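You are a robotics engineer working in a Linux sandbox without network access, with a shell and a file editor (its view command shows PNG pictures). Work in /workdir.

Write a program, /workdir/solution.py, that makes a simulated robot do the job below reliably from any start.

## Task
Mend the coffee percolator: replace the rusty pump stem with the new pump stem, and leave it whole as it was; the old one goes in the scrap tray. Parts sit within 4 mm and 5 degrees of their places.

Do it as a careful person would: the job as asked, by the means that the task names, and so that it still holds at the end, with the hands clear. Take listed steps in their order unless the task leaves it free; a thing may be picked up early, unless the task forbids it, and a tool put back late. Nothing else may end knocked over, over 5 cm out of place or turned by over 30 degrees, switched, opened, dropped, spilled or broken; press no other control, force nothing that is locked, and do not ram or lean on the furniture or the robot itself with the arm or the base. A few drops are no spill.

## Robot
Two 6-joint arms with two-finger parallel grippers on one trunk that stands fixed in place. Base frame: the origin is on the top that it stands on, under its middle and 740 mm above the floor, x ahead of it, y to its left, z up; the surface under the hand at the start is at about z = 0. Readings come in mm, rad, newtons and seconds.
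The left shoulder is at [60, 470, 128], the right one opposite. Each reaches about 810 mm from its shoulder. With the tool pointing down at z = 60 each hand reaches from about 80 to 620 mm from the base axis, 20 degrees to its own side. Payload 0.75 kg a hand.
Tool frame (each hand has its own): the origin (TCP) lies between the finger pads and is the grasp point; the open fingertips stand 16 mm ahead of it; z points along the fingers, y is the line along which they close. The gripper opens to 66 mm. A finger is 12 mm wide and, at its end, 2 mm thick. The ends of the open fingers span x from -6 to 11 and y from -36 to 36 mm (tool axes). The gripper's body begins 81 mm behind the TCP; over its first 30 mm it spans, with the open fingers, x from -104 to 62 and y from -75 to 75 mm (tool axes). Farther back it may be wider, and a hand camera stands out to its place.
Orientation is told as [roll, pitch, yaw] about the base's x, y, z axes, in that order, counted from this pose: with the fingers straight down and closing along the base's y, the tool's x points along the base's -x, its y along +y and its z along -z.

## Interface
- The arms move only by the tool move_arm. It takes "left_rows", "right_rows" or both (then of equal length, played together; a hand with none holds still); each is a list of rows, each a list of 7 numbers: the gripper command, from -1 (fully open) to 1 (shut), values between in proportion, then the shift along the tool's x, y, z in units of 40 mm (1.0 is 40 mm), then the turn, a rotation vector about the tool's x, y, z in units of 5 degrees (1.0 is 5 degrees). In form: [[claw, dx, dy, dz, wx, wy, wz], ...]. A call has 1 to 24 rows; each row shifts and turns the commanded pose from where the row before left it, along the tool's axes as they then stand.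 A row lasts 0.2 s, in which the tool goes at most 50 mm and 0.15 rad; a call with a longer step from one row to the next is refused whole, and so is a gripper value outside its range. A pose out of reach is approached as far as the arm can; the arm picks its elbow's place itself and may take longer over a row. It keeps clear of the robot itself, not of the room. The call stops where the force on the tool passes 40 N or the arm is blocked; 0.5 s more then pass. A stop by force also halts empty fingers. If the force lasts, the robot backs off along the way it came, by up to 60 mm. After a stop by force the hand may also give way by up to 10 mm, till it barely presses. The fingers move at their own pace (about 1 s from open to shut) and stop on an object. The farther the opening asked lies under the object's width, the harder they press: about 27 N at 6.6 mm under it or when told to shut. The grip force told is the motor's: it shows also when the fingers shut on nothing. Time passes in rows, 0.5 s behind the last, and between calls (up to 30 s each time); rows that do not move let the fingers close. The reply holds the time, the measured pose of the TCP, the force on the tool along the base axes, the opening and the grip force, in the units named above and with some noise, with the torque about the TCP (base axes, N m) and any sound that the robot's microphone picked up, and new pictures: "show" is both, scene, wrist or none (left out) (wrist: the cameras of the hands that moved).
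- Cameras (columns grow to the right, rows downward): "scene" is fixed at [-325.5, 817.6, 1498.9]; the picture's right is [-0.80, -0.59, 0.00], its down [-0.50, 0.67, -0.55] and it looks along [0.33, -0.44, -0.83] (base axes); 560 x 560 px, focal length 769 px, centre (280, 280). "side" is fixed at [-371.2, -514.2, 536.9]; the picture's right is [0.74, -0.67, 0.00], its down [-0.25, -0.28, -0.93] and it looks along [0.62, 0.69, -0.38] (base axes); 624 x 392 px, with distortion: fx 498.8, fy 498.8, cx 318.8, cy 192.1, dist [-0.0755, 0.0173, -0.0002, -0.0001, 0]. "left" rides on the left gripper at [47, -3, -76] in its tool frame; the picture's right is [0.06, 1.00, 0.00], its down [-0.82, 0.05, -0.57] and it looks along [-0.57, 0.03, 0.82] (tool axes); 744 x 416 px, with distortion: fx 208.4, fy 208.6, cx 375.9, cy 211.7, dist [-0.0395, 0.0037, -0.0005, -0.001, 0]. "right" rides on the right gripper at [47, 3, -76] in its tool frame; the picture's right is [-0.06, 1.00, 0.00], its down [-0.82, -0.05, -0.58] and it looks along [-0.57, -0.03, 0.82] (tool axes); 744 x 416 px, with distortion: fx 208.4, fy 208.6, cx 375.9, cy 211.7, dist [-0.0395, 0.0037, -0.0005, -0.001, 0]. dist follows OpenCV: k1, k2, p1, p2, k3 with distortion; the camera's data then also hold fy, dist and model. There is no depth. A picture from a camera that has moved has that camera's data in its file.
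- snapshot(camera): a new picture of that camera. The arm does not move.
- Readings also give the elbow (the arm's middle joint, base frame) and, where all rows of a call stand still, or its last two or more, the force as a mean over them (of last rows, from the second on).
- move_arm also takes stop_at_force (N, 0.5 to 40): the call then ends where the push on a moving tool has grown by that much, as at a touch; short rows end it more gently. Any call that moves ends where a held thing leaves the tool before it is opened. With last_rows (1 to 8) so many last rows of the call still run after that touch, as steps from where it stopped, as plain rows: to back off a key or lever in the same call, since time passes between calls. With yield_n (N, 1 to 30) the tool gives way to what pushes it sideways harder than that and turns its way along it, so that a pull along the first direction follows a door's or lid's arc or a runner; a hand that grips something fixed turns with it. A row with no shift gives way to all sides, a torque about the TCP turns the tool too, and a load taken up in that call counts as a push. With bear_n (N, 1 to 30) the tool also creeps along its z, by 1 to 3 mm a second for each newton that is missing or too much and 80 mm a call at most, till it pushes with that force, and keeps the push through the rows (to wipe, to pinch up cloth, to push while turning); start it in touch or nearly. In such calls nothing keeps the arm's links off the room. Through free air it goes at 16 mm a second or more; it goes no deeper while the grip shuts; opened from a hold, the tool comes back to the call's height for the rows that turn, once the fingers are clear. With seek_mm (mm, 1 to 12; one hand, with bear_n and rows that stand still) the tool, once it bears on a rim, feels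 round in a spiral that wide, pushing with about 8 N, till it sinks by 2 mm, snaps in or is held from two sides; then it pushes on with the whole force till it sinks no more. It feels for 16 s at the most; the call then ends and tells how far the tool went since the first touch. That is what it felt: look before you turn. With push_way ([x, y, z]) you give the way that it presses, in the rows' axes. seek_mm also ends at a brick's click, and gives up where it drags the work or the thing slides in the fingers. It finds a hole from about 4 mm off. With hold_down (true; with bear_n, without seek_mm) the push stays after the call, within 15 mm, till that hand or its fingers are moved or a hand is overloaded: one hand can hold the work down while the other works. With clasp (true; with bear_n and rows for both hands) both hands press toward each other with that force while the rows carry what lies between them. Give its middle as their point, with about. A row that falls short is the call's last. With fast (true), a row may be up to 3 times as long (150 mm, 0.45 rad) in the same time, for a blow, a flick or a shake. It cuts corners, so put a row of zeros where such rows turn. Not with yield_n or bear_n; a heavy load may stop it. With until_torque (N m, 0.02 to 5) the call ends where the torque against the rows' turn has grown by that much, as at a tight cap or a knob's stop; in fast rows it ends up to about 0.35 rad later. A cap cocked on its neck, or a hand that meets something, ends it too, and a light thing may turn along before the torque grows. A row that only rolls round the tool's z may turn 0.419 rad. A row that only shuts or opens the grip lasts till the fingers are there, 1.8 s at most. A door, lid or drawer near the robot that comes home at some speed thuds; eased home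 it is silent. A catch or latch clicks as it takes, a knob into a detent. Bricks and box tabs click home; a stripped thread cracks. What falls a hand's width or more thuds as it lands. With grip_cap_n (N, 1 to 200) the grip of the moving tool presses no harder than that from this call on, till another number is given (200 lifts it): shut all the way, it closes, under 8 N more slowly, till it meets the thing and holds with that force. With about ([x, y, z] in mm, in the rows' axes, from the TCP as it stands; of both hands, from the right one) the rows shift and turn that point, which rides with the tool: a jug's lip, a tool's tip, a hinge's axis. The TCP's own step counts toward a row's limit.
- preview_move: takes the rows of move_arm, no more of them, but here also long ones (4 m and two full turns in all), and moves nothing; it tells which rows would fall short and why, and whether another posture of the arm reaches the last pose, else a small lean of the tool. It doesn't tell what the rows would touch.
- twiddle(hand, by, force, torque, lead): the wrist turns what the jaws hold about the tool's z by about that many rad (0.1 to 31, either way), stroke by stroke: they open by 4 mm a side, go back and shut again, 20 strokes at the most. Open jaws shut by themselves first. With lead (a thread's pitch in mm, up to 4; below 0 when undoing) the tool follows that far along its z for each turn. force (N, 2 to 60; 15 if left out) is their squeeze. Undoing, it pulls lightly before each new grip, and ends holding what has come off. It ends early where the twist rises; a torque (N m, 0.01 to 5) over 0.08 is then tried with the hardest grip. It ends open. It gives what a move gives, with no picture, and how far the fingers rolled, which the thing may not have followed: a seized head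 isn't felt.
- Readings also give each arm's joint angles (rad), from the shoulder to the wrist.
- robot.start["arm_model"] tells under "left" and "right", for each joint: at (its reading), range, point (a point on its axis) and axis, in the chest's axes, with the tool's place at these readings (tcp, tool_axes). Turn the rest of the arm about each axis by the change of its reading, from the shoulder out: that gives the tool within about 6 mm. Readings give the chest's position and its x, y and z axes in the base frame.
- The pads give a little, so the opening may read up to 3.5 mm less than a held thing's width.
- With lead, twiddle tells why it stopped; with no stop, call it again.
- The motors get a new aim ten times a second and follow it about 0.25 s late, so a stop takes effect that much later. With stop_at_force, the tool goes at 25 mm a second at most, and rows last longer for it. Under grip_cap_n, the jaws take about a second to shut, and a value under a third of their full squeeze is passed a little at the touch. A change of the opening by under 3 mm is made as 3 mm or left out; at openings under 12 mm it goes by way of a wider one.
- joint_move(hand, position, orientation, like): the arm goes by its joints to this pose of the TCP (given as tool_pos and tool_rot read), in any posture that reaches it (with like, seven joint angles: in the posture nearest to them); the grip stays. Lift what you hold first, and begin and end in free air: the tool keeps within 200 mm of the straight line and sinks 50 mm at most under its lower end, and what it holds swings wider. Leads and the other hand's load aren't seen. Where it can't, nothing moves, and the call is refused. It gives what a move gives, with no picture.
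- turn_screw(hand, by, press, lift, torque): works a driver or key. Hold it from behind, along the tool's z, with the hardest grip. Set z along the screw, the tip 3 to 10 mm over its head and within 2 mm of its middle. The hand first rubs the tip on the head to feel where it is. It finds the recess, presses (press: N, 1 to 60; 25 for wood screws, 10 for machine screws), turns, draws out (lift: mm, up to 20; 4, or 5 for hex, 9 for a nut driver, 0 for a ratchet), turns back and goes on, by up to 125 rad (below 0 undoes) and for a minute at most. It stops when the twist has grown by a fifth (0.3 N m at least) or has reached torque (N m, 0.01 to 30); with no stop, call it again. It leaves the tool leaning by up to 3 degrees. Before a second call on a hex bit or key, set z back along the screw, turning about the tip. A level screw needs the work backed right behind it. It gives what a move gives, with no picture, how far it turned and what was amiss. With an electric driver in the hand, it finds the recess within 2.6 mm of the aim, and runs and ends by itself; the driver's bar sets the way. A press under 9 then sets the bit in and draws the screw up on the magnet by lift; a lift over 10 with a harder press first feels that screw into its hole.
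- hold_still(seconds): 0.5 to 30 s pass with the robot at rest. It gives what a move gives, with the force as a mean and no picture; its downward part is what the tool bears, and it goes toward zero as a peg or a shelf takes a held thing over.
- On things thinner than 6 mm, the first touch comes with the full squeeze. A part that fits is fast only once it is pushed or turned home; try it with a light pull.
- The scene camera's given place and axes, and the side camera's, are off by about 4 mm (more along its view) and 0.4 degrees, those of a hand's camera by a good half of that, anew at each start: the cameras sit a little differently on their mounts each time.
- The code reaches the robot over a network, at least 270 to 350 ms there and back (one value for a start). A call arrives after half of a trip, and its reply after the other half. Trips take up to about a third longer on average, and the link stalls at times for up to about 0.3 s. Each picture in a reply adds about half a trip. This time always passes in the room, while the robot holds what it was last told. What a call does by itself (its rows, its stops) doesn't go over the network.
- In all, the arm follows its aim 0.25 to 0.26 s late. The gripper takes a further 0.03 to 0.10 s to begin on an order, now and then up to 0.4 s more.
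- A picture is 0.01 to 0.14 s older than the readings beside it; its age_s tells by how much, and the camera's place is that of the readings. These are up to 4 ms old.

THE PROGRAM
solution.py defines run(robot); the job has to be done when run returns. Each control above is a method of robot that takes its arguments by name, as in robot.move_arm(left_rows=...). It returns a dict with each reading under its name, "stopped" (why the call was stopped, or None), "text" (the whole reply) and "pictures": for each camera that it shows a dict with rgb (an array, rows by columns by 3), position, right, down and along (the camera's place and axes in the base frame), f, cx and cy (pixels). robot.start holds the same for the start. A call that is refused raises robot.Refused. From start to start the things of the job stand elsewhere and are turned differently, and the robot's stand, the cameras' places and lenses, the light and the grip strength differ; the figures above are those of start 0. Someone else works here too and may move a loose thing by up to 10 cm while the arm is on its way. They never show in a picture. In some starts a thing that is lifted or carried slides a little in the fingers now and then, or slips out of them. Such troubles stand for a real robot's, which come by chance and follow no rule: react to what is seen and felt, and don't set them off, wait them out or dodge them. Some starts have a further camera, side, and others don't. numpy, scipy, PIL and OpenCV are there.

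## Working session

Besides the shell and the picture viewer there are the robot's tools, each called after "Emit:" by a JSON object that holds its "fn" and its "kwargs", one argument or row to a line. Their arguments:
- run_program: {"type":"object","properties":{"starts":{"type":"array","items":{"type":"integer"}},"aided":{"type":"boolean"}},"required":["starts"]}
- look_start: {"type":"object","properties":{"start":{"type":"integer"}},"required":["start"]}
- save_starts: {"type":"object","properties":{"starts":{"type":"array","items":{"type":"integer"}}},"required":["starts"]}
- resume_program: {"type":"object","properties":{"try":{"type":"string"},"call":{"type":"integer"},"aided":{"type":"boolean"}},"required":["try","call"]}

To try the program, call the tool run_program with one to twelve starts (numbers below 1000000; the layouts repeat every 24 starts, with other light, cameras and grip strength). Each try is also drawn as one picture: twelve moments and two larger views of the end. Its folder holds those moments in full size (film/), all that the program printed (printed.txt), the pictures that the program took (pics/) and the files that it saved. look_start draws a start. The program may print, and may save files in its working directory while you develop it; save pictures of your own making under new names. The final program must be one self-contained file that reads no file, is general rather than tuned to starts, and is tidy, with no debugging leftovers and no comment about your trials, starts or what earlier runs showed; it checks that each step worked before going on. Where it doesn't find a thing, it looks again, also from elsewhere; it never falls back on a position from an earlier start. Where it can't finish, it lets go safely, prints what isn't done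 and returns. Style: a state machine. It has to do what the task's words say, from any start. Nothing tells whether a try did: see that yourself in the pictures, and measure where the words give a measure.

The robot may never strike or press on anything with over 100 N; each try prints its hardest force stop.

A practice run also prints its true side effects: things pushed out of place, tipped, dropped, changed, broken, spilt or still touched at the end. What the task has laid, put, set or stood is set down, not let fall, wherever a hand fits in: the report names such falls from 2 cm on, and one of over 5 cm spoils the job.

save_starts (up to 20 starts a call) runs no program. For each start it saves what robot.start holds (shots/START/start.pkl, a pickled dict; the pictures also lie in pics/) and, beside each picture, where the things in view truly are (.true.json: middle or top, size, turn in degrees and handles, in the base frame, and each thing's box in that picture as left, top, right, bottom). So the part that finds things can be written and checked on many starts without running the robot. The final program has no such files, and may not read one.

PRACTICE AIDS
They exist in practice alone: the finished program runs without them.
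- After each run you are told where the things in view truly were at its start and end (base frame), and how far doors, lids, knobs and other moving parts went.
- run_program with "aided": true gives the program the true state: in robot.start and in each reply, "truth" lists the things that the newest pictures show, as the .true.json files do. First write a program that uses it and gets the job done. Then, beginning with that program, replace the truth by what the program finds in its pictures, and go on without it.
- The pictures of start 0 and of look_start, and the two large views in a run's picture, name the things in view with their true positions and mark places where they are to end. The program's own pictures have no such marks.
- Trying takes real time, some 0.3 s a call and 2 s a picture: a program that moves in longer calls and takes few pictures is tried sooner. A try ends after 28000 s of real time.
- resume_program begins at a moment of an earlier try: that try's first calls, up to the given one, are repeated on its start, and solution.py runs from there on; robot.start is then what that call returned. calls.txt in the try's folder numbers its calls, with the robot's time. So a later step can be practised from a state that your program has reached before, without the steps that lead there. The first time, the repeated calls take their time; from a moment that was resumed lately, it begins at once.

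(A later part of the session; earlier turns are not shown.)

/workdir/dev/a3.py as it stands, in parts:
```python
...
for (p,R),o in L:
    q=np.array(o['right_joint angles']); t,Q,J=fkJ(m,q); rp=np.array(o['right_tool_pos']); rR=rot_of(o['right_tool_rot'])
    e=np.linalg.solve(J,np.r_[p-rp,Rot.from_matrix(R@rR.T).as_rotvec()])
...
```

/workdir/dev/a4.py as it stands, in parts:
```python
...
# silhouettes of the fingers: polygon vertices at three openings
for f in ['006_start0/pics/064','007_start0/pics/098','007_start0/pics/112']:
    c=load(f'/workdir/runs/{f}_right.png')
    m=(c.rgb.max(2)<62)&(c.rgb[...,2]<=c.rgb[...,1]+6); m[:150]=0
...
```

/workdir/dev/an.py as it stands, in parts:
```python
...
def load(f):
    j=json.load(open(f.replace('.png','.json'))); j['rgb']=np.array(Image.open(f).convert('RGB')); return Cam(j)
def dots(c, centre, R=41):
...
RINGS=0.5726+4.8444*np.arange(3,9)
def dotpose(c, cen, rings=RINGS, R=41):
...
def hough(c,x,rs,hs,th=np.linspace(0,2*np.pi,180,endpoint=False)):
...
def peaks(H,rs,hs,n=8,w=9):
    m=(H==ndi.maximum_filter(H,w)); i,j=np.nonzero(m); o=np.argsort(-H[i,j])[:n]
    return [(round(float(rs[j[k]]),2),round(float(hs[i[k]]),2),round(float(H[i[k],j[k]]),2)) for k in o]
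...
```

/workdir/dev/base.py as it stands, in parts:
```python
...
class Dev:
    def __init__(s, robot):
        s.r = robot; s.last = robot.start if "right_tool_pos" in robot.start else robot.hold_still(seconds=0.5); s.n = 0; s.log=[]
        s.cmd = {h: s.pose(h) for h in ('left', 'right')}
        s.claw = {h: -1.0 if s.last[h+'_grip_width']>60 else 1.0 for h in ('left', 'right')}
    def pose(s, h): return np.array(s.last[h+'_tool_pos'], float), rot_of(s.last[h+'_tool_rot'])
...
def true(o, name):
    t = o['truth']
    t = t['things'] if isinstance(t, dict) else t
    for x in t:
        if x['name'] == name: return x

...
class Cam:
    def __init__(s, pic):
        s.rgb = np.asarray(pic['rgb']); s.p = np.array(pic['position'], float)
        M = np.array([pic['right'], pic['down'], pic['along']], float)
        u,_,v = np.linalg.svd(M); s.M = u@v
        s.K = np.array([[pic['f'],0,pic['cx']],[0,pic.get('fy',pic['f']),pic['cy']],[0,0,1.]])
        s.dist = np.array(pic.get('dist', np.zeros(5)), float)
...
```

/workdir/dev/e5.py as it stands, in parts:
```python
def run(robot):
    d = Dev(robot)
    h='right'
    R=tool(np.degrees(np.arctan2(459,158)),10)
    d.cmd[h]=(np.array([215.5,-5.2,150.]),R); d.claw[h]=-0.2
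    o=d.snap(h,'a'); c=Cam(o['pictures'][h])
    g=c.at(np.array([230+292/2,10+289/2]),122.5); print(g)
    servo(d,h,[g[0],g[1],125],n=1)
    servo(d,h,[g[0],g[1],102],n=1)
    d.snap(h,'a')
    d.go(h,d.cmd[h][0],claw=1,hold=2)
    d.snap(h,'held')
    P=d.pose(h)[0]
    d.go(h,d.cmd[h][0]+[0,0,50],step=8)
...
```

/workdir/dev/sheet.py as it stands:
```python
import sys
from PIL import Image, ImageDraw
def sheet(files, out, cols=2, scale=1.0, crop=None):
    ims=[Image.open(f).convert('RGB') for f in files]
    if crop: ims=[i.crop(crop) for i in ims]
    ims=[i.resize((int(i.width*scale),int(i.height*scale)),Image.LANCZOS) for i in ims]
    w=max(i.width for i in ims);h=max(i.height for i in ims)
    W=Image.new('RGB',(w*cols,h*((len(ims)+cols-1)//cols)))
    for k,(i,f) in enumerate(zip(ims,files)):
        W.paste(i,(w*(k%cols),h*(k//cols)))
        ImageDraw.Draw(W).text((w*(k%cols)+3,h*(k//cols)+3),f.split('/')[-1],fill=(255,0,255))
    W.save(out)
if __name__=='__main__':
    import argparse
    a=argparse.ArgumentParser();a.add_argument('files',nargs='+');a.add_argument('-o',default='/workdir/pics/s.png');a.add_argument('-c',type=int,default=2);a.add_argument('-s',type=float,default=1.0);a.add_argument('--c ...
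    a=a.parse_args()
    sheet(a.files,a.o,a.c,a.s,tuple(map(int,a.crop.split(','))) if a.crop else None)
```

View /workdir/pics/s.png

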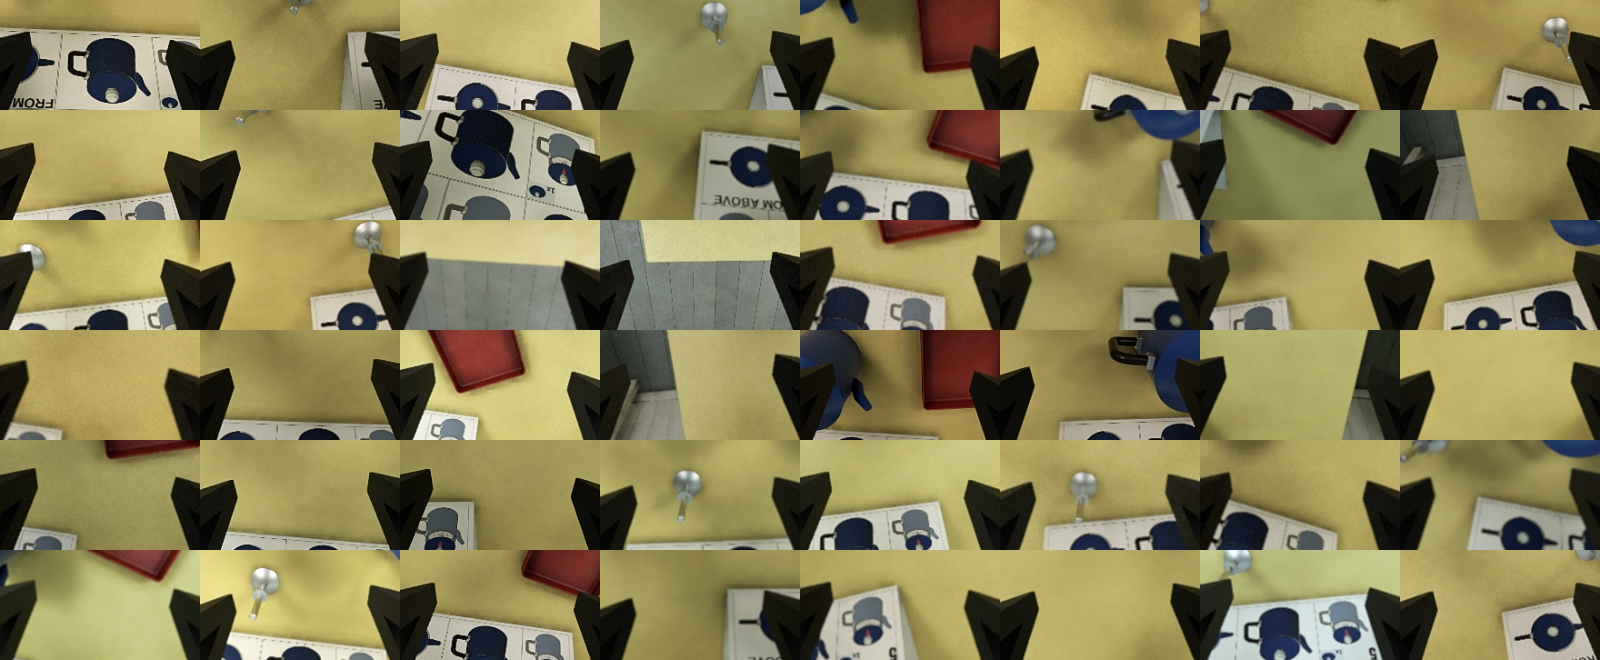

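```bash
mkdir -p /workdir/src && cd /workdir/src && cat > 00_head.py <<'EOF'
"""Mend the coffee percolator: swap its rusty pump stem for the new one.

Lid, spreader and basket are lifted out and parked on the table, the rusty stem
is stood in the scrap tray, and the percolator is built up again round the new
stem. The arms are soft and their readings are off by millimetres and degrees,
so every grasp and every fit is guided by the hand's own camera.

Lengths are in mm, in the base frame.
"""
from collections import namedtuple

import cv2
import numpy as np
from scipy import ndimage
from scipy.spatial.transform import Rotation

UP = np.array([0.0, 0.0, 1.0])


def unit(v):
    return v / np.linalg.norm(v, axis=-1, keepdims=True)


def turn(rotvec):
    return Rotation.from_rotvec(rotvec).as_matrix()


def turn_onto(a, b):
    """The shortest rotation that takes direction a onto direction b."""
    axis = np.cross(a, b)
    sine = np.linalg.norm(axis)
    return turn(axis * np.arctan2(sine, a @ b) / sine) if sine > 1e-9 else np.eye(3)


def angle_between(a, b):
    return np.degrees(np.arccos(np.clip(a @ b, -1.0, 1.0)))


def apart(a, b):
    """Distance seen from above."""
    return np.linalg.norm(np.asarray(a)[..., :2] - np.asarray(b)[..., :2], axis=-1)


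def at_height(place, z):
    return np.array([place[0], place[1], z], float)


def circle(radius, count, z=0.0):
    a = np.arange(count) * 2 * np.pi / count
    return np.stack([radius * np.cos(a), radius * np.sin(a), np.full(count, z)], -1)


class Pose(namedtuple("Pose", "foot axis")):
    """Where a round part is: the middle of its underside, and its axis."""

    def point(self, height):
        return self.foot + height * self.axis

    def place(self, points):
        return points @ turn_onto(UP, self.axis).T + self.foot

    def lean(self):
        return angle_between(self.axis, UP)


def upright(place, z=0.0):
    return Pose(at_height(place, z), UP)
EOF
cat > 10_view.py <<'EOF'


# ---------------------------------------------------------------- pictures

class View:
    """A picture together with the place and axes of its camera."""

    def __init__(self, picture, position=None, axes=None):
        self.rgb = np.asarray(picture["rgb"], np.float32)[..., :3] / 255
        self.position = np.array(picture["position"], float) if position is None else position
        self.axes = self.axes_of(picture) if axes is None else axes
        self.focal = np.array([picture["f"], picture.get("fy", picture["f"])], float)
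        self.centre = np.array([picture["cx"], picture["cy"]], float)
        self.dist = np.array(picture.get("dist", np.zeros(5)), float)
        self.clear = np.ones(self.rgb.shape[:2], np.uint8)
        self.discs = []
        self._maps = {}

    @staticmethod
    def axes_of(picture):
        u, _, vt = np.linalg.svd(np.array([picture[k] for k in ("right", "down", "along")], float))
        return u @ vt

    def pixel(self, points):
        c = (points - self.position) @ self.axes.T
        depth = np.maximum(c[..., 2], 1e-3)
        x, y = c[..., 0] / depth, c[..., 1] / depth
        k1, k2, p1, p2, k3 = self.dist
        r2 = np.minimum(x * x + y * y, 7.0)
        gain = 1 + r2 * (k1 + r2 * (k2 + r2 * k3))
        u = x * gain + 2 * p1 * x * y + p2 * (r2 + 2 * x * x)
        v = y * gain + p1 * (r2 + 2 * y * y) + 2 * p2 * x * y
        return np.stack([u, v], -1) * self.focal + self.centre

    def ray(self, pixels):
        (fx, fy), (cx, cy) = self.focal, self.centre
        matrix = np.array([[fx, 0, cx], [0, fy, cy], [0, 0, 1]])
        flat = cv2.undistortPointsIter(np.asarray(pixels, float).reshape(-1, 1, 2), matrix, self.dist,
                                       None, None, (cv2.TERM_CRITERIA_COUNT, 20, 0))[:, 0]
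        return unit(np.c_[flat, np.ones(len(flat))] @ self.axes)

    def on_level(self, pixels, z):
        rays = self.ray(pixels)
        return self.position + rays * ((z - self.position[2]) / np.minimum(rays[:, 2], -1e-3))[:, None]

    def lookup(self, image, pixels):
        """Nearest-pixel values; outside the picture, those of its border."""
        rows, cols = image.shape[:2]
        return image[np.clip(np.rint(pixels[..., 1]), 0, rows - 1).astype(int),
                     np.clip(np.rint(pixels[..., 0]), 0, cols - 1).astype(int)]

    def shows(self, points, pixels, discs=()):
        """Which points lie in the picture, behind neither a finger nor a disc."""
        rows, cols = self.clear.shape
        seen = ((pixels > 2) & (pixels < (cols - 3, rows - 3))).all(-1) & (self.lookup(self.clear, pixels) > 0)
        sight = points - self.position
        for middle, normal, radius in [*self.discs, *discs]:
            share = ((middle - self.position) @ normal) / np.minimum(sight @ normal, -1e-6)
            off = np.linalg.norm(self.position + sight * share[..., None] - middle, axis=-1)
            seen &= ~((share > 0) & (share < 0.995) & (off < radius))
        return seen

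    def slopes(self, blur):
        """Colour slopes along columns and rows, relative to the local brightness."""
        if blur not in self._maps:
            soft = cv2.GaussianBlur(self.rgb, (0, 0), blur)
            scale = blur / (soft.mean(2, keepdims=True) + 0.12)
            self._maps[blur] = np.stack([np.gradient(soft, axis=1) * scale, np.gradient(soft, axis=0) * scale], 2)
        return self._maps[blur]

    def edges(self, pixels, normals, senses, reach):
        """For each pixel, how far along its normal the nearest strong edge lies (else NaN).

        A sense is the way the colour changes along the normal; zeros take any change."""
        steps = np.arange(-reach - 1.0, reach + 1.01, 0.5)
        line = pixels[:, None] + steps[None, :, None] * normals[:, None]
        side = (normals[:, ::-1] * (1, -1))[:, None]
        profile = 0
        for k in (-1.0, 0.0, 1.0):
            at = (line + k * side).astype(np.float32)
            profile = profile + cv2.remap(self.rgb, at[..., 0], at[..., 1], cv2.INTER_CUBIC,
                                          borderMode=cv2.BORDER_REPLICATE) / 3
        change = ndimage.gaussian_filter1d(profile, 1.2, axis=1, order=1, mode="nearest") * 2
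        slope = np.where(senses.any(1)[:, None], np.einsum("nsc,nc->ns", change, senses),
                         np.linalg.norm(change, axis=2))
        strength = slope / (profile.mean(2) + 0.12)
        peak = (slope[:, 1:-1] >= slope[:, :-2]) & (slope[:, 1:-1] > slope[:, 2:])
        merit = np.sqrt(np.maximum(strength[:, 1:-1], 0)) * peak / (1 + 0.5 * (steps[1:-1] / reach) ** 2)
        n, best = np.arange(len(pixels)), merit.argmax(1) + 1
        a, b, c = slope[n, best - 1], slope[n, best], slope[n, best + 1]
        found = peak[n, best - 1] & (strength[n, best] > 0.045)
        return np.where(found, steps[best] + 0.25 * (a - c) / np.minimum(a - 2 * b + c, -1e-9), np.nan)


def robust_step(predict, state, misses, prior, spread, scale):
    """One Gauss-Newton step that leaves outliers aside. predict(state) is to grow by misses."""
    now = predict(state)
    slope = np.stack([(predict(state + step) - now) / step.sum() for step in np.diag(spread * 1e-3)], 1)
    change = np.zeros(len(state))
    for _ in range(5):
        weight = 1 / (1 + ((misses - slope @ change) / scale) ** 2) ** 2
        normal = slope.T @ (slope * weight[:, None]) + np.diag(spread ** -2.0)
        change = np.linalg.solve(normal, slope.T @ (weight * misses) + (prior - state) / spread ** 2)
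    return state + change, misses - slope @ change
EOF
cd ../dev && cat > lib.py <<'EOF'
import glob, json, pickle, sys, os
from PIL import Image
for _f in sorted(glob.glob('/workdir/src/*.py')): exec(compile(open(_f).read(), _f, 'exec'))
np.set_printoptions(suppress=True, linewidth=200, precision=2)
def pic(f):
    j=json.load(open(f.replace('.png','.json'))); j['rgb']=np.array(Image.open(f).convert('RGB')); return j
def start(s): return pickle.load(open(f'/workdir/shots/{s}/start.pkl','rb'))
def truth(s):
    T={}
    for f in glob.glob(f'/workdir/shots/{s}/pics/*.true.json'):
        for x in json.load(open(f))['things']: T[x['name']]=x
    return T
def rot_of(rpy): return Rotation.from_euler('xyz', rpy).as_matrix() @ np.diag([-1.,1,-1])
EOF
cat > a5.py <<'EOF'
from lib import *
from scipy.optimize import least_squares
mount={}
for h in ('left','right'):
    P=[];A=[]
    for s in range(24):
        d=start(s); R=rot_of(d[h+'_tool_rot']); p=d['pictures'][h]
        P.append(R.T@(p['position']-d[h+'_tool_pos'])); A.append(View.axes_of(p)@R)
    mount[h]=(np.mean(P,0),np.mean(A,0)); print(h,np.mean(P,0),np.std(P,0),np.mean(A,0).round(4).tolist())
S=[]
for s in range(24):
    d=start(s)
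    for j,h in enumerate(('left','right')): S.append((View(d['pictures'][h],*mount[h]),d[h+'_grip_width'],2*s+j))
for f,w in [('006_start0/pics/064',65.9),('007_start0/pics/098',39.6),('007_start0/pics/112',8.1),('007_start0/pics/113',8.1),('005_start0/pics/028',27.8),('006_start0/pics/055',18.9)]:
    if os.path.exists(f'/workdir/runs/{f}_right.png'): S.append((View(pic(f'/workdir/runs/{f}_right.png'),*mount['right']),w,1))
v=S[1][0]
def tri(uv,depth):
    r=v.ray([uv])[0]; p=v.position+r*depth/(r@v.axes[2]); p[1]=-p[1]-33; return p
V=np.array([tri((215,202),68),tri((305,171),100),tri((310,187),102),tri((262,343),70)]); print(V)
off=np.zeros((48,3)); off[:]=0
t=np.linspace(0.12,0.88,12)[:,None]
def pts(V,w):
    P=np.concatenate([V[i]+(V[i+1]-V[i])*t for i in range(3)]); T=np.repeat(np.diff(V,axis=0),12,0)
    P=P+[0,w/2,0]; return np.r_[P*[1,-1,1],P],np.r_[T*[1,-1,1],T]
for it,reach in enumerate([12,12,8,5,3,2,2]):
    M=[]
    for vw,w,k in S:
        P,T=pts(V,w); P=P-off[k]; uv=vw.pixel(P); tt=unit(vw.pixel(P+0.01*T)-uv); n=tt[:,::-1]*(1,-1); n[36:]*=-1
        e=vw.edges(uv,n,np.full((72,3),0.58),reach); ok=np.isfinite(e); M.append((uv+n*np.nan_to_num(e)[:,None],n,ok))
    def res(x):
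        V_=x[:12].reshape(4,3); o=x[12:].reshape(48,3); out=[]
        for (vw,w,k),(m,n,ok) in zip(S,M):
            out.append(((vw.pixel(pts(V_,w)[0]-o[k])-m)*n).sum(1)[ok]*(3 if w<60 else 1))
        return np.concatenate(out+[o.ravel()/10,o.mean(0)*30,(V_-V).ravel()*0.1])
    s=least_squares(res,np.r_[V.ravel(),off.ravel()],loss='cauchy',f_scale=max(0.4,reach/4),max_nfev=8); V=s.x[:12].reshape(4,3); off=s.x[12:].reshape(48,3)
    print(reach,np.median(abs(s.fun)),off.std(0),abs(off).max(0))
print(V); print(off[:6])
EOF
python3 a5.py
```

```text
left [ 47.03  -2.86 -76.1 ] [0.24 0.28 0.15] [[0.0596, 0.9982, -0.0001], [-0.8167, 0.0487, -0.575], [-0.5739, 0.0343, 0.8182]]
right [ 46.91   2.98 -75.92] [0.75 0.83 0.14] [[-0.0599, 0.9982, -0.0], [-0.8166, -0.049, -0.5751], [-0.5741, -0.0344, 0.8181]]
[[ 13.71  19.72 -18.45]
 [  7.56   0.62  17.16]
 [  0.19  -0.76  14.49]
 [-27.9    7.83 -44.7 ]]
12 0.8921662298160836 [1.48 1.26 0.7 ] [2.93 3.04 2.96]
12 0.20579258689548974 [2.08 1.29 2.19] [6.52 3.23 4.63]
8 0.16810373295288672 [2.11 1.25 2.34] [5.43 2.89 4.92]
5 0.15829516734229004 [2.11 1.25 2.34] [5.42 2.9  4.93]
3 0.15369718192649337 [2.11 1.25 2.34] [5.43 2.9  4.95]
2 0.1488731902381772 [2.11 1.25 2.34] [5.44 2.9  4.96]
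2 0.1496492939445299 [2.11 1.25 2.34] [5.44 2.9  4.96]
[[ 15.07  18.36 -18.69]
 [  9.06   0.09  16.04]
 [ -0.95  -0.15  15.4 ]
 [-23.72   6.27 -45.63]]
[[-0.06  0.79 -0.43]
 [ 1.32  1.03 -3.5 ]
 [ 1.97 -1.26 -3.42]
 [-1.16 -0.05  1.53]
 [ 1.38 -0.94  2.48]
 [ 4.78 -0.11 -3.2 ]]
```

```bash
cd /workdir/dev && cat > a6.py <<'EOF'
from an import *
np.set_printoptions(suppress=True,precision=2)
RS=RINGS*0.993
c=load('/workdir/runs/005_start0/pics/037_right.png')
x,e,n=dotpose(c,np.array([216,-3,102.]),RS); print(RS,x)
near=np.radians(np.arange(-35,36,1)+71+180)
rs=np.arange(50,64,0.1); hs=np.array([-103.,-101,-99])
for i,h in enumerate(hs): H=hough(c,x,rs,hs[i:i+1],near); print('base',h+103,peaks(H,rs,hs[i:i+1]+103,3))
# basket
for f in sorted(glob.glob('/workdir/runs/006_start0/pics/*_right.png'))[-2:]:
    c=load(f)
    y=x.copy()
    best=max(((hough(c,np.r_[x[0]+dx,x[1]+dy,x[2]+dz,x[3:]],np.array([43.8,44,44.2]),np.array([-3.]))[0,1],dx,dy,dz) for dx in np.arange(-2,2,0.4) for dy in np.arange(-4,2,0.4) for dz in np.arange(-2,2,0.7)))
    print(f,best); y[:3]+=best[1:]
    rs=np.arange(36,47,0.1); hs=np.arange(-46,2,0.25)
    print('   outer',peaks(hough(c,y,rs,hs),rs,hs+103,5,15))
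    rs=np.arange(3,12,0.1); hs=np.arange(-46,24,0.25)
    print('   inner',peaks(hough(c,y,rs,hs),rs,hs+103,5,11))
    for zf in (62,63,64):
        cen=y[:3]+Rot.from_rotvec([y[3],y[4],0]).apply([0,0,zf-103])
        uv,P=dots(c,cen,39); d=c.ray(uv)
        def loc(x):
            R=Rot.from_rotvec([x[3],x[4],0]).as_matrix(); n=R[:,2]
            t=((x[:3]-c.p)@n)/(d@n); return ((c.p+d*t[:,None])-x[:3])@R
        B=[]
        for dx in np.arange(-2,2,0.4):
            for dy in np.arange(-2,2,0.4):
                r=np.hypot(*loc(np.r_[cen+[dx,dy,0],y[3:]])[:,:2].T)
                for p in np.arange(3.5,5.6,0.05):
                    z=np.exp(2j*np.pi*r/p).sum(); B.append((abs(z),dx,dy,p,np.angle(z)/2/np.pi*p))
        _,dx,dy,p,r0=max(B); r=np.hypot(*loc(np.r_[cen+[dx,dy,0],y[3:]])[:,:2].T); k=np.round((r-r0)/p)
        s=least_squares(lambda w:np.hypot(*loc(np.r_[w[:2],cen[2],w[2:4]])[:,:2].T)-(w[4]+w[5]*k),np.r_[cen[0]+dx,cen[1]+dy,y[3:],r0,p],loss='cauchy',f_scale=0.2); w=s.x
        print('   floor',zf,w[:2]-cen[:2],np.degrees(w[2:4]),w[4]+w[5]*np.unique(k),np.bincount(k.astype(int)),np.median(abs(s.fun)))
# old stem, held
c=load('/workdir/runs/007_start0/pics/113_right.png') if glob.glob('/workdir/runs/007_start0/pics/113_right.png') else load(sorted(glob.glob('/workdir/runs/007_start0/pics/*_right.png'))[-1])
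Image.fromarray(c.rgb[60:240,320:430]).resize((550,900),Image.LANCZOS).save('/workdir/pics/a.png')
Image.open('/workdir/shots/2/pics/000_scene.png').crop((420,400,500,530)).resize((554,900),Image.LANCZOS).save('/workdir/pics/b.png')
EOF
python3 a6.py; python3 sheet.py ../pics/a.png ../pics/b.png -s 0.8
```

```text
[15.   19.81 24.62 29.43 34.24 39.05] [216.24  -2.4  102.7    0.03  -0.  ]
base 0.0 [(57.7, 0.0, 1.6), (50.0, 0.0, 1.45), (61.1, 0.0, 0.6)]
base 2.0 [(57.7, 2.0, 1.6), (50.0, 2.0, 1.49), (61.3, 2.0, 0.61)]
base 4.0 [(57.6, 4.0, 1.61), (50.0, 4.0, 1.53), (61.3, 4.0, 0.61)]
/workdir/runs/006_start0/pics/067_right.png (np.float64(3.064889430999756), np.float64(-4.440892098500626e-16), np.float64(-0.8000000000000007), np.float64(0.7999999999999998))
   outer [(43.9, 100.25, 3.16), (43.6, 95.0, 2.15), (40.5, 100.75, 2.02), (46.6, 89.5, 1.62), (37.4, 68.5, 1.48)]
   inner [(5.4, 100.0, 2.21), (4.2, 116.5, 2.01), (3.7, 93.5, 1.84), (5.6, 113.75, 1.81), (3.8, 121.25, 1.71)]
   floor 62 [0.26 0.6 ] [ 1.31 -0.31] [13.   17.82 22.65 27.47 32.3  37.12] [ 0  0  0  7 20 28 34 40 52] 0.07880352506401067
   floor 63 [0.15 0.34] [ 1.31 -0.3 ] [12.93 17.74 22.54 27.34 32.14 36.94] [ 0  0  0  7 20 28 34 40 53] 0.07915601772380398
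   floor 64 [0.03 0.09] [ 1.31 -0.31] [12.87 17.65 22.43 27.21 31.99 36.77] [ 0  0  0  4 20 28 34 40 53] 0.07759620312740267
/workdir/runs/006_start0/pics/071_right.png (np.float64(3.136582851409912), np.float64(-4.440892098500626e-16), np.float64(-2.0000000000000004), np.float64(0.09999999999999964))
   outer [(44.0, 100.0, 3.19), (40.8, 100.25, 2.62), (43.9, 96.25, 2.26), (41.2, 104.0, 1.74), (46.4, 92.75, 1.66)]
   inner [(5.4, 99.75, 2.81), (4.5, 118.0, 2.27), (3.4, 120.5, 1.85), (8.8, 99.25, 1.82), (3.7, 95.25, 1.8)]
   floor 62 [0.09 0.58] [ 1.49 -0.13] [13.06 17.91 22.75 27.6  32.44 37.29] [ 0  0  0  9 21 29 34 38 65] 0.053766580196803915
   floor 63 [-0.05  0.25] [ 1.49 -0.13] [12.97 17.79 22.61 27.43 32.24 37.06] [ 0  0  0  8 21 29 34 38 73] 0.05885014858688464
   floor 64 [-0.2  -0.08] [ 1.49 -0.12] [12.9  17.68 22.47 27.25 32.04 36.83] [ 0  0  0  9 21 29 34 38 76] 0.05852990964964633
```

View /workdir/pics/s.png

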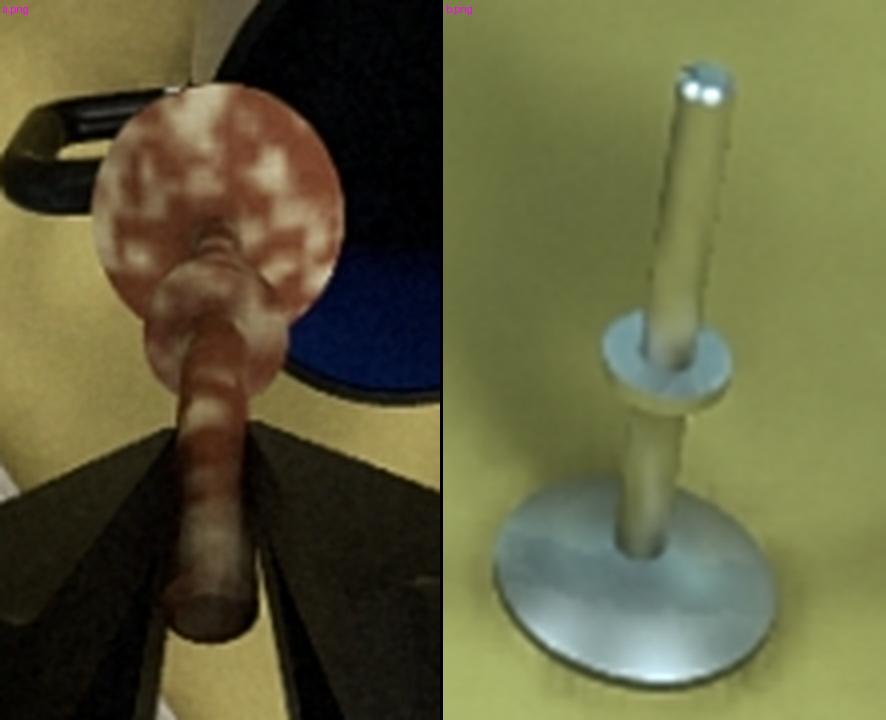

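```bash
cd /workdir/src && python3 - <<'EOF'
s=open('10_view.py').read()
s=s.replace('''    def slopes(self, blur):''','''    def colour(self, name):
        """How surely each pixel is table, metal, blue, red, rust or lit at all, from 0 to 1."""
        if name not in self._maps:
            soft = cv2.GaussianBlur(self.rgb, (0, 0), 0.7)
            r, g, b = np.log(soft + 0.03).transpose(2, 0, 1)
            light, yellow, red = soft.max(2), (r + g) / 2 - b, r - g
            sample = (yellow > 0.35) & (red > -0.2) & (red < 0.3) & (light > 0.3) & (self.clear > 0)
            if sample.sum() > 2000:
                red, share = red - np.median(red[sample]), yellow / np.median(yellow[sample])
            else:
                share = yellow / 0.65
            neutral = ramp(abs(red), 0.26, 0.16)
            self._maps.update(
                table=ramp(share, 0.55, 0.78) * ramp(abs(red), 0.18, 0.1) * ramp(light, 0.14, 0.22),
                metal=ramp(share, 0.75, 0.5) * ramp(yellow, -0.5, -0.3) * neutral * ramp(light, 0.14, 0.24),
                blue=ramp(b - r, 0.3, 0.55) * ramp(b - g, 0.08, 0.25),
                red=ramp(red, 0.5, 0.8),
                rust=ramp(red, 0.12, 0.3) * ramp(light, 0.08, 0.16),
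                lit=ramp(light, 0.14, 0.26))
        return self._maps[name]

    def share(self, name, points):
        """The share of a colour over the last axis of points, and how many of them are in view."""
        pixels = self.pixel(points)
        seen = self.shows(points, pixels)
        return (self.lookup(self.colour(name), pixels) * seen).mean(-1), seen.mean(-1)

    def slopes(self, blur):''')
open('10_view.py','w').write(s)
s=open('00_head.py').read()
s=s.replace('''def circle(''','''def ramp(value, zero, one):
    return np.clip((value - zero) / (one - zero), 0.0, 1.0)


def grid(middle, reach, step):
    """Points on the table's plane, in a square round middle."""
    steps = np.arange(-round(reach / step), round(reach / step) + 1) * float(step)
    return np.stack(np.meshgrid(middle[0] + steps, middle[1] + steps, 0.0, indexing="ij"), -1).reshape(-1, 3)


def circle(''')
open('00_head.py','w').write(s)
EOF
cat > 20_parts.py <<'EOF'


# ---------------------------------------------------------------- the parts and their outlines

ANY = np.zeros(3)
LIGHTER = np.full(3, 0.58)
DARKER = -LIGHTER
UNBLUE = np.array([0.75, 0.65, 0.0])

# An edge round the axis; sense is how the colour changes outward; near: only its near side shows.
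Ring = namedtuple("Ring", "radius height count sense near", defaults=(ANY, False))
# The two sides of a round rod.
Rod = namedtuple("Rod", "radius low high count")


class Shape(namedtuple("Shape", "radius height rings rods holes solids", defaults=((), None, ()))):
    """holes: (height, radii of the circles of holes); solids: (height, radius) of discs that hide things."""

    def outline(self, pose, eye):
        """Points on the edges, the way outward at each, the edges' tangents, senses and numbers."""
        to_eye = eye - pose.foot
        toward = unit(to_eye - (to_eye @ pose.axis) * pose.axis + (1e-6, 0, 0))
        across = np.cross(pose.axis, toward)
        pieces = []
        for ring in self.rings:
            a = np.linspace(-0.7, 0.7, ring.count) if ring.near else np.arange(ring.count) * 2 * np.pi / ring.count
            out = np.outer(np.cos(a), toward) + np.outer(np.sin(a), across)
            pieces.append((pose.point(ring.height) + ring.radius * out, out, np.cross(pose.axis, out), ring.sense))
        for rod in self.rods:
            out = np.repeat([across, -across], rod.count, 0)
            heights = np.tile(np.linspace(rod.low, rod.high, rod.count), 2)[:, None]
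            pieces.append((pose.point(heights) + rod.radius * out, out, np.tile(pose.axis, (len(out), 1)), ANY))
        columns = [(p, out, tangent, np.tile(sense, (len(p), 1)), np.full(len(p), number))
                   for number, (p, out, tangent, sense) in enumerate(pieces)]
        return [np.concatenate(column) for column in zip(*columns)]

    def discs(self, pose, margin=0.0):
        return [(pose.point(height), pose.axis, radius + margin) for height, radius in self.solids]


POT = Shape(58.0, 125.0, [Ring(53.8, 125, 120, LIGHTER), Ring(49.9, 125, 60), Ring(57.8, 1, 20, ANY, True)],
            solids=[(125, 53.3)])
LID = Shape(54.5, 49.0, [Ring(54.5, 8, 140, UNBLUE)], solids=[(8, 54.0), (25, 11), (35, 14), (44, 12)])
SPREADER = Shape(45.0, 15.0, [Ring(45.1, 3, 110), Ring(9.3, 15, 20), Ring(5.5, 15, 16, LIGHTER)],
                 holes=(3, 15 + 4.81 * np.arange(6)), solids=[(3, 44.6), (9, 9), (15, 5)])
BASKET = Shape(44.0, 40.0, [Ring(44, 40, 110), Ring(40.8, 40, 50), Ring(8.6, 40, 20), Ring(5.4, 40, 16, LIGHTER)],
               holes=(3, 13 + 4.8 * np.arange(6)), solids=[(0, 42), (20, 43), (39, 43.5)])
STEM = Shape(25.0, 118.0, [Ring(25, 2, 60), Ring(12, 56, 30), Ring(4.2, 117, 20)],
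             [Rod(4.4, 64, 112, 12)], solids=[(56, 11.5)] + [(h, 4.0) for h in range(60, 117, 7)])

Sighting = namedtuple("Sighting", "pose support points holes")


def outline_in(view, shape, pose):
    """The outline's points, with their pixels, normals, senses and edge numbers, and which ones show."""
    points, out, tangents, senses, numbers = shape.outline(pose, view.position)
    pixels = view.pixel(points)
    normals = unit(view.pixel(points + 0.01 * tangents) - pixels)[:, ::-1] * (1, -1)
    normals *= np.sign(((view.pixel(points + 0.01 * out) - pixels) * normals).sum(1))[:, None]
    return points, pixels, normals, senses, numbers, view.shows(points, pixels, shape.discs(pose))


def match_outline(view, shape, pose, shifts, blur):
    """For each shift of the pose, how well the outline lies on edges of the picture."""
    points, _, normals, senses, _, _ = outline_in(view, shape, pose)
    own = View.unhidden(view.position, points, shape.discs(pose))
    keep = np.nonzero(own)[0][::2]
    moved, normals, senses = points[keep] + shifts[:, None], normals[keep], senses[keep]
    pixels = view.pixel(moved)
    slopes = view.lookup(view.slopes(blur), pixels)
    across = np.einsum("snkc,nk->snc", slopes, normals)
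    along = np.linalg.norm(np.einsum("snkc,nk->snc", slopes, normals[:, ::-1] * (1, -1)), axis=-1)
    edge = np.where(senses.any(1), (across * senses).sum(-1), np.linalg.norm(across, axis=-1))
    seen = view.shows(moved, pixels)
    return (np.tanh(np.maximum(edge - 1.5 * along, 0) / 0.15) * seen).sum(1) / (seen.sum(1) + 0.15 * len(keep))


def dark_spots(view, shape, pose):
    """The pixels of the perforations, where the part has any."""
    height, radii = shape.holes
    blob = ndimage.gaussian_laplace(np.log(view.rgb.mean(2) + 0.03), 1.1)
    v, u = np.nonzero((blob == ndimage.maximum_filter(blob, 3)) & (blob > 0.05))
    inner = (u > 1) & (v > 1) & (u < blob.shape[1] - 2) & (v < blob.shape[0] - 2)
    u, v = u[inner], v[inner]
    top, left, right, above, below = blob[v, u], blob[v, u - 1], blob[v, u + 1], blob[v - 1, u], blob[v + 1, u]
    bend_u, bend_v = left + right - 2 * top - 1e-9, above + below - 2 * top - 1e-9
    pixels = np.c_[u + 0.5 * (left - right) / bend_u, v + 0.5 * (above - below) / bend_v]
    is_round = (bend_u / bend_v > 0.4) & (bend_u / bend_v < 2.5) & (view.lookup(view.clear, pixels) > 0)
    pixels = pixels[is_round]
    if not len(pixels):
        return pixels
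    out = hole_radii(view, view.ray(pixels), pose, height)
    return pixels[(out > radii[0] - 1.5) & (out < radii[-1] + 1.5)]


def hole_radii(view, rays, pose, height):
    middle = pose.point(height)
    reach = ((middle - view.position) @ pose.axis) / np.minimum(rays @ pose.axis, -1e-3)
    return np.linalg.norm(view.position + rays * reach[:, None] - middle, axis=1)


def fit_outline(view, shape, pose, expected, give, reaches=(5, 3, 2, 1.5)):
    """Draw the outline onto the picture's edges. give: how far height and lean may be from those expected."""
    pivot = shape.rings[0].height

    def pose_of(state):
        axis = unit(np.r_[state[3:], 1.0])
        return Pose(state[:3] - pivot * axis, axis)

    def state_of(p):
        return np.r_[p.point(pivot), p.axis[:2] / p.axis[2]]

    state, prior = state_of(pose), state_of(expected)
    prior[:2] = state[:2]
    spread = np.r_[30.0, 30.0, give[0], np.radians([give[1]] * 2)]
    rays, support, count, holes = np.zeros((0, 3)), 0.0, 0, 0
    for round_, reach in enumerate(reaches):
        _, pixels, normals, senses, numbers, seen = outline_in(view, shape, pose_of(state))
        if seen.sum() < 12:
            return Sighting(pose_of(state), 0.0, 0, 0)
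        misses = np.full(len(seen), np.nan)
        misses[seen] = view.edges(pixels[seen], normals[seen], senses[seen], reach)
        used = np.isfinite(misses)
        if shape.holes and round_ == len(reaches) - 2:
            spots = dark_spots(view, shape, pose_of(state))
            rays = view.ray(spots) if len(spots) else rays
        scale = view.focal[0] / np.linalg.norm(state[:3] - view.position)

        def predict(s):
            p = pose_of(s)
            along = (view.pixel(shape.outline(p, view.position)[0][used]) * normals[used]).sum(1)
            return np.r_[along, scale * hole_radii(view, rays, p, shape.holes[0])] if len(rays) else along

        wanted = misses[used]
        if len(rays):
            off = shape.holes[1] - hole_radii(view, rays, pose_of(state), shape.holes[0])[:, None]
            wanted = np.r_[wanted, scale * off[np.arange(len(off)), abs(off).argmin(1)]]
        state, left = robust_step(predict, state, wanted, prior, spread, max(0.8, 0.6 * reach))
        good = abs(left[:used.sum()]) < 1.0
        main = numbers == 0
        count, holes = int(good.sum()), int((abs(left[used.sum():]) < 0.45).sum())
        support = good[main[used]].sum() / max((seen & main).sum(), 0.2 * main.sum())
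    return Sighting(pose_of(state), support, count, holes)


def sight(view, shape, expected, reach, give):
    """Find a part within reach of where it is expected."""
    step = float(np.clip(reach / 12, 1.0, 4.0))
    rises = np.arange(-2, 3) * give[0] * 0.8 if give[0] > 2 else [0.0]
    shifts = np.concatenate([grid((0, 0), reach, step) + rise * UP for rise in rises])
    size = view.focal[0] / np.linalg.norm(expected.point(shape.rings[0].height) - view.position)
    blur = float(np.clip(np.round(step * size), 2, 6) / 2)
    scores = match_outline(view, shape, expected, shifts, blur)
    found = []
    for _ in range(3):
        best = shifts[scores.argmax()]
        found.append(fit_outline(view, shape, Pose(expected.foot + best, expected.axis), expected, give))
        scores[np.linalg.norm((shifts - best) * (1, 1, 0.4), axis=1) < 2 * step + 1] = -1
    return max(found, key=lambda s: s.points + s.holes)
EOF
python3 - <<'EOF'
s=open('10_view.py').read()
old=s[s.index("        sight = points - self.position"):s.index("    def colour(")]
s=s.replace(old,'''        return seen & self.unhidden(self.position, points, [*self.discs, *discs])

    @staticmethod
    def unhidden(eye, points, discs):
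        seen, lines = np.ones(points.shape[:-1], bool), points - eye
        for middle, normal, radius in discs:
            share = ((middle - eye) @ normal) / np.minimum(lines @ normal, -1e-6)
            off = np.linalg.norm(eye + lines * share[..., None] - middle, axis=-1)
            seen &= ~((share > 0) & (share < 0.995) & (off < radius))
        return seen

''')
open('10_view.py','w').write(s)
EOF
cat > 25_find.py <<'EOF'


# ---------------------------------------------------------------- rough finding, by colour, in any camera

TRAY_HALF = 80.0


def facing(view, places, offsets):
    """Points given as (toward the camera, across, up) from each place."""
    toward = unit((view.position - places) * (1, 1, 0) + (1e-6, 0, 0))
    across = np.cross(UP, toward)
    offsets = np.asarray(offsets, float)
    return places[:, None] + offsets[:, :1] * toward[:, None] + offsets[:, 1:2] * across[:, None] + offsets[:, 2:] * UP


def pot_score(view, places):
    body = np.concatenate([circle(47, 8, z) for z in (8, 45, 85, 120)])
    beside = [(0, y, z) for y in (-72, 72) for z in (30, 70, 120)] + [(-68, y, 140) for y in (-30, 0, 30)]
    before = [(72, 0, 0), (64, 35, 0), (64, -35, 0)]
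    blue, _ = view.share("blue", facing(view, places, body))
    table, _ = view.share("table", facing(view, places, body))
    spill, _ = view.share("blue", facing(view, places, beside + before))
    ground, _ = view.share("table", facing(view, places, beside + before))
    return blue * (1 + 0.5 * ground - 1.5 * spill) - table


def tray_score(view, places):
    red, _ = view.share("red", places[:, None] + np.r_[circle(30, 8, 10), circle(62, 16, 15)])
    spill, _ = view.share("red", places[:, None] + circle(125, 16, 15))
    return red - spill


def flat_score(view, places, colours, radius, height):
    """A round patch of these colours, with the table all round it."""
    patch = places[:, None] + np.r_[circle(0.45 * radius, 6, height), circle(0.78 * radius, 12, height)]
    rim = facing(view, places, np.r_[circle(radius + 11, 12), circle(radius + 24, 12)])
    inside = np.minimum(sum(view.share(name, patch)[0] for name in colours), 1.0)
    spill = sum(view.share(name, rim)[0] for name in colours)
    return inside * (0.4 + 0.6 * view.share("table", rim)[0]) - spill


def stem_score(view, places, colours=("metal",)):
    top = places[:, None] + np.r_[circle(7, 4, 56), circle(1, 2, 117)]
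    return flat_score(view, places, colours, 25, 4) * (0.75 + 0.25 * sum(view.share(c, top)[0] for c in colours))


def peaks(places, scores, least, spacing, count=3):
    """The best places that are well apart, as (score, place)."""
    scores, found = scores.copy(), []
    while len(found) < count and scores.max() > least:
        best = scores.argmax()
        near = apart(places, places[best]) < spacing
        top = near & (scores > 0.92 * scores[best])
        found.append((scores[best], places[top].mean(0)))
        scores[near] = -np.inf
    return found
EOF
cd ../dev; cat > t_find.py <<'EOF'
from lib import *
import time
for s in range(24):
    d=start(s); T=truth(s); V={c:View(p) for c,p in d['pictures'].items()}
    out=f'{s:2d} '; t0=time.time()
    for nm,fn,step,tn,key in (('pot',pot_score,12,'percolator lid','centre'),('tray',tray_score,15,'perc scrap','top'),('stem',stem_score,7,'pump stem','centre')):
        G=grid((250,0),520,step); G=G[(G[:,0]>-150)&(G[:,0]<650)&(apart(G,(0,0))>75)]
        out+=f' | {nm}'
        for c in ('scene','side') + (('left','right') if nm=='stem' else ()):
            pk=peaks(G,fn(V[c],G),0.15,90,2)
            out+=' ['+' '.join('%.2f@%d'%(a,apart(p,T[tn][key])) for a,p in pk)+']'
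    print(out,'%.1f'%(time.time()-t0))
EOF
python3 t_find.py
```

```text
 0  | pot [1.11@10 0.41@315] [1.13@4 0.44@139] | tray [0.97@5 0.25@89] [0.64@21 0.41@106] | stem [0.85@6 0.43@132] [0.92@6 0.38@127] [0.86@13 0.29@482] [0.85@13 0.49@144] 1.2
 1  | pot [1.01@12 0.42@454] [1.29@12 0.53@82] | tray [0.86@27 0.23@66] [0.61@29 0.41@101] | stem [0.81@9 0.40@215] [0.93@1 0.41@292] [0.73@18 0.19@698] [0.86@11 0.37@165] 1.2
 2  | pot [1.18@9 0.46@319] [1.15@1 0.59@101] | tray [1.00@7 0.30@89] [0.83@41 0.40@66] | stem [0.99@6 0.51@345] [0.79@2 0.34@320] [0.64@25 0.39@221] [1.00@21 0.33@235] 1.1
 3  | pot [1.19@13 0.31@390] [1.03@5 0.44@89] | tray [1.00@31 0.46@88] [0.99@10 0.43@97] | stem [0.92@15 0.33@145] [0.88@6 0.52@338] [0.85@17 0.23@238] [0.93@1 0.33@133] 1.2
 4  | pot [0.96@31 0.39@473] [0.73@14 0.31@131] | tray [0.99@23 0.27@114] [0.30@90 0.15@137] | stem [0.91@24 0.29@143] [0.81@5 0.34@327] [0.77@32 0.22@350] [0.90@17 0.31@181] 1.1
 5  | pot [1.10@7 0.39@284] [1.25@8 0.42@109] | tray [0.65@13 0.33@111] [0.98@13 0.38@98] | stem [0.88@2 0.37@425] [0.51@13 0.36@569] [0.32@192 0.22@315] [0.90@14 0.38@233] 1.1
 6  | pot [0.66@26 0.43@355] [0.98@3 0.61@95] | tray [0.85@25 0.25@112] [0.84@24 0.37@118] | stem [0.86@4 0.36@480] [0.90@4 0.27@291] [0.37@115 0.28@181] [0.44@160 0.39@325] 1.2
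 7  | pot [1.19@13 0.46@242] [0.89@0 0.57@101] | tray [1.00@18 0.29@71] [0.23@104 0.17@68] | stem [0.90@11 0.33@179] [0.91@12 0.31@180] [0.80@30 0.32@253] [0.71@91 0.30@233] 1.1
 8  | pot [0.96@20 0.25@360] [1.32@1 0.66@82] | tray [1.00@25 0.28@99] [0.99@14 0.33@90] | stem [0.37@9 0.32@176] [0.87@5 0.34@311] [0.47@17 0.34@150] [0.89@18 0.36@324] 1.1
 9  | pot [1.17@14 0.38@388] [1.09@13 0.47@79] | tray [1.00@21 0.39@57] [0.96@22 0.38@94] | stem [0.83@15 0.36@100] [0.89@10 0.31@371] [0.23@205 0.23@476] [0.28@571 0.20@531] 1.1
10  | pot [1.03@2 0.22@384] [1.01@2 0.54@95] | tray [0.97@15 0.22@99] [0.50@7 0.37@104] | stem [0.82@7 0.48@185] [0.92@5 0.42@186] [0.79@16 0.31@166] [0.83@7 0.33@204] 1.1
11  | pot [1.31@4 0.38@256] [1.15@14 0.44@99] | tray [0.99@10 0.32@93] [0.99@21 0.29@93] | stem [0.37@413 0.30@5] [0.31@411 0.25@569] [0.35@225 0.33@399] [0.40@166 0.31@510] 1.2
12  | pot [1.12@10 0.25@403] [1.22@20 0.56@140] | tray [0.73@11 0.24@101] [0.70@22 0.34@73] | stem [0.86@19 0.44@642] [0.75@21 0.40@381] [0.85@21 0.39@384] [0.80@32 0.25@316] 1.2
13  | pot [0.86@4 0.28@450] [0.83@9 0.34@454] | tray [0.99@5 0.25@110] [0.98@8 0.38@85] | stem [0.86@3 0.35@516] [0.50@2 0.39@307] [0.95@8 0.34@356] [0.49@50 0.19@418] 1.1
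14  | pot [1.22@9 0.43@198] [1.06@4 0.36@93] | tray [1.00@14 0.34@92] [0.76@17 0.27@83] | stem [0.85@1 0.37@314] [0.47@6 0.36@391] [0.28@482 0.28@185] [0.38@178 0.31@398] 0.9
15  | pot [1.04@5 0.41@455] [1.24@15 0.65@67] | tray [1.00@6 0.27@90] [0.40@107 0.33@55] | stem [0.87@7 0.35@221] [0.39@21 0.32@446] [0.71@70 0.29@210] [0.93@48 0.31@353] 1.1
16  | pot [1.10@5 0.47@93] [1.11@10 0.50@105] | tray [0.88@21 0.33@90] [0.98@16 0.35@94] | stem [0.36@8 0.33@330] [0.41@6 0.40@489] [0.34@455 0.21@170] [0.70@21 0.26@172] 0.9
17  | pot [0.80@9 0.42@343] [1.24@10 0.46@88] | tray [0.99@15 0.36@69] [0.97@16 0.34@104] | stem [0.90@3 0.33@194] [0.97@7 0.39@416] [0.99@28 0.30@281] [0.93@3 0.27@170] 0.9
18  | pot [1.08@40 0.37@352] [1.35@8 0.59@78] | tray [0.98@42 0.34@117] [0.97@12 0.37@95] | stem [0.43@29 0.33@115] [0.42@459 0.32@12] [0.46@219 0.27@27] [0.91@12 0.28@138] 0.9
19  | pot [1.06@0 0.20@451] [1.38@8 0.61@110] | tray [1.00@10 0.30@80] [0.77@34 0.60@98] | stem [0.94@6 0.41@427] [0.94@11 0.31@154] [0.47@13 0.31@139] [1.00@5 0.41@172] 0.9
20  | pot [0.98@7 0.38@330] [1.35@1 0.39@101] | tray [0.98@14 0.38@70] [1.00@13 0.38@85] | stem [0.94@6 0.44@185] [0.91@1 0.35@499] [0.91@20 0.45@257] [0.93@13 0.39@195] 1.1
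21  | pot [1.06@12 0.39@366] [1.15@11 0.45@118] | tray [1.00@11 0.31@91] [0.76@43 0.35@48] | stem [0.94@6 0.40@186] [0.86@6 0.30@198] [0.87@21 0.24@402] [0.91@4 0.39@196] 0.9
22  | pot [1.29@17 0.42@335] [1.41@9 0.52@111] | tray [0.99@8 0.34@67] [0.96@22 0.40@98] | stem [0.86@3 0.35@331] [0.91@6 0.48@338] [0.32@462 0.23@49] [0.84@56 0.32@300] 0.9
23  | pot [1.08@6 0.32@316] [1.01@5 0.49@103] | tray [1.00@1 0.31@83] [0.27@76 0.21@102] | stem [0.38@7 0.33@186] [0.92@6 0.36@190] [0.93@12 0.43@158] [0.93@8 0.32@208] 0.9
```

```bash
cd /workdir/dev; cat > t_map.py <<'EOF'
from lib import *
from PIL import ImageDraw
G=grid((250,0),800,8); n=int(np.sqrt(len(G)))
W=Image.new('RGB',(8*n,3*135))
for s in range(24):
    d=start(s); T=truth(s); V={c:View(p) for c,p in d['pictures'].items()}
    m=np.zeros((n,n,3))
    for c,v in V.items():
        t,_=v.share('table',G[:,None]); k={'scene':0,'side':1}.get(c,2); m[...,k]=np.maximum(m[...,k],t.reshape(n,n))
    im=Image.fromarray((m[::-1,::-1]*255).astype(np.uint8)); D=ImageDraw.Draw(im)
    def P(p): return (n-1-(p[1]+800)/8, n-1-(p[0]+550)/8)
    for p,r,col in ((T['percolator lid']['centre'],58,'blue'),(T['pump stem']['centre'],25,'magenta'),(T['perc scrap']['top'],80,'orange'),((60,470),110,'gray'),((60,-470),110,'gray'),((0,0),50,'gray')):
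        x,y=P(p); D.ellipse([x-r/8,y-r/8,x+r/8,y+r/8],fill=col)
    im=im.crop((0,25,n,160)); ImageDraw.Draw(im).text((2,2),str(s),fill='cyan')
    W.paste(im,(s%8*n,s//8*135))
W.save('/workdir/pics/s.png')
EOF
python3 t_map.py
```

```text
(no output)
```

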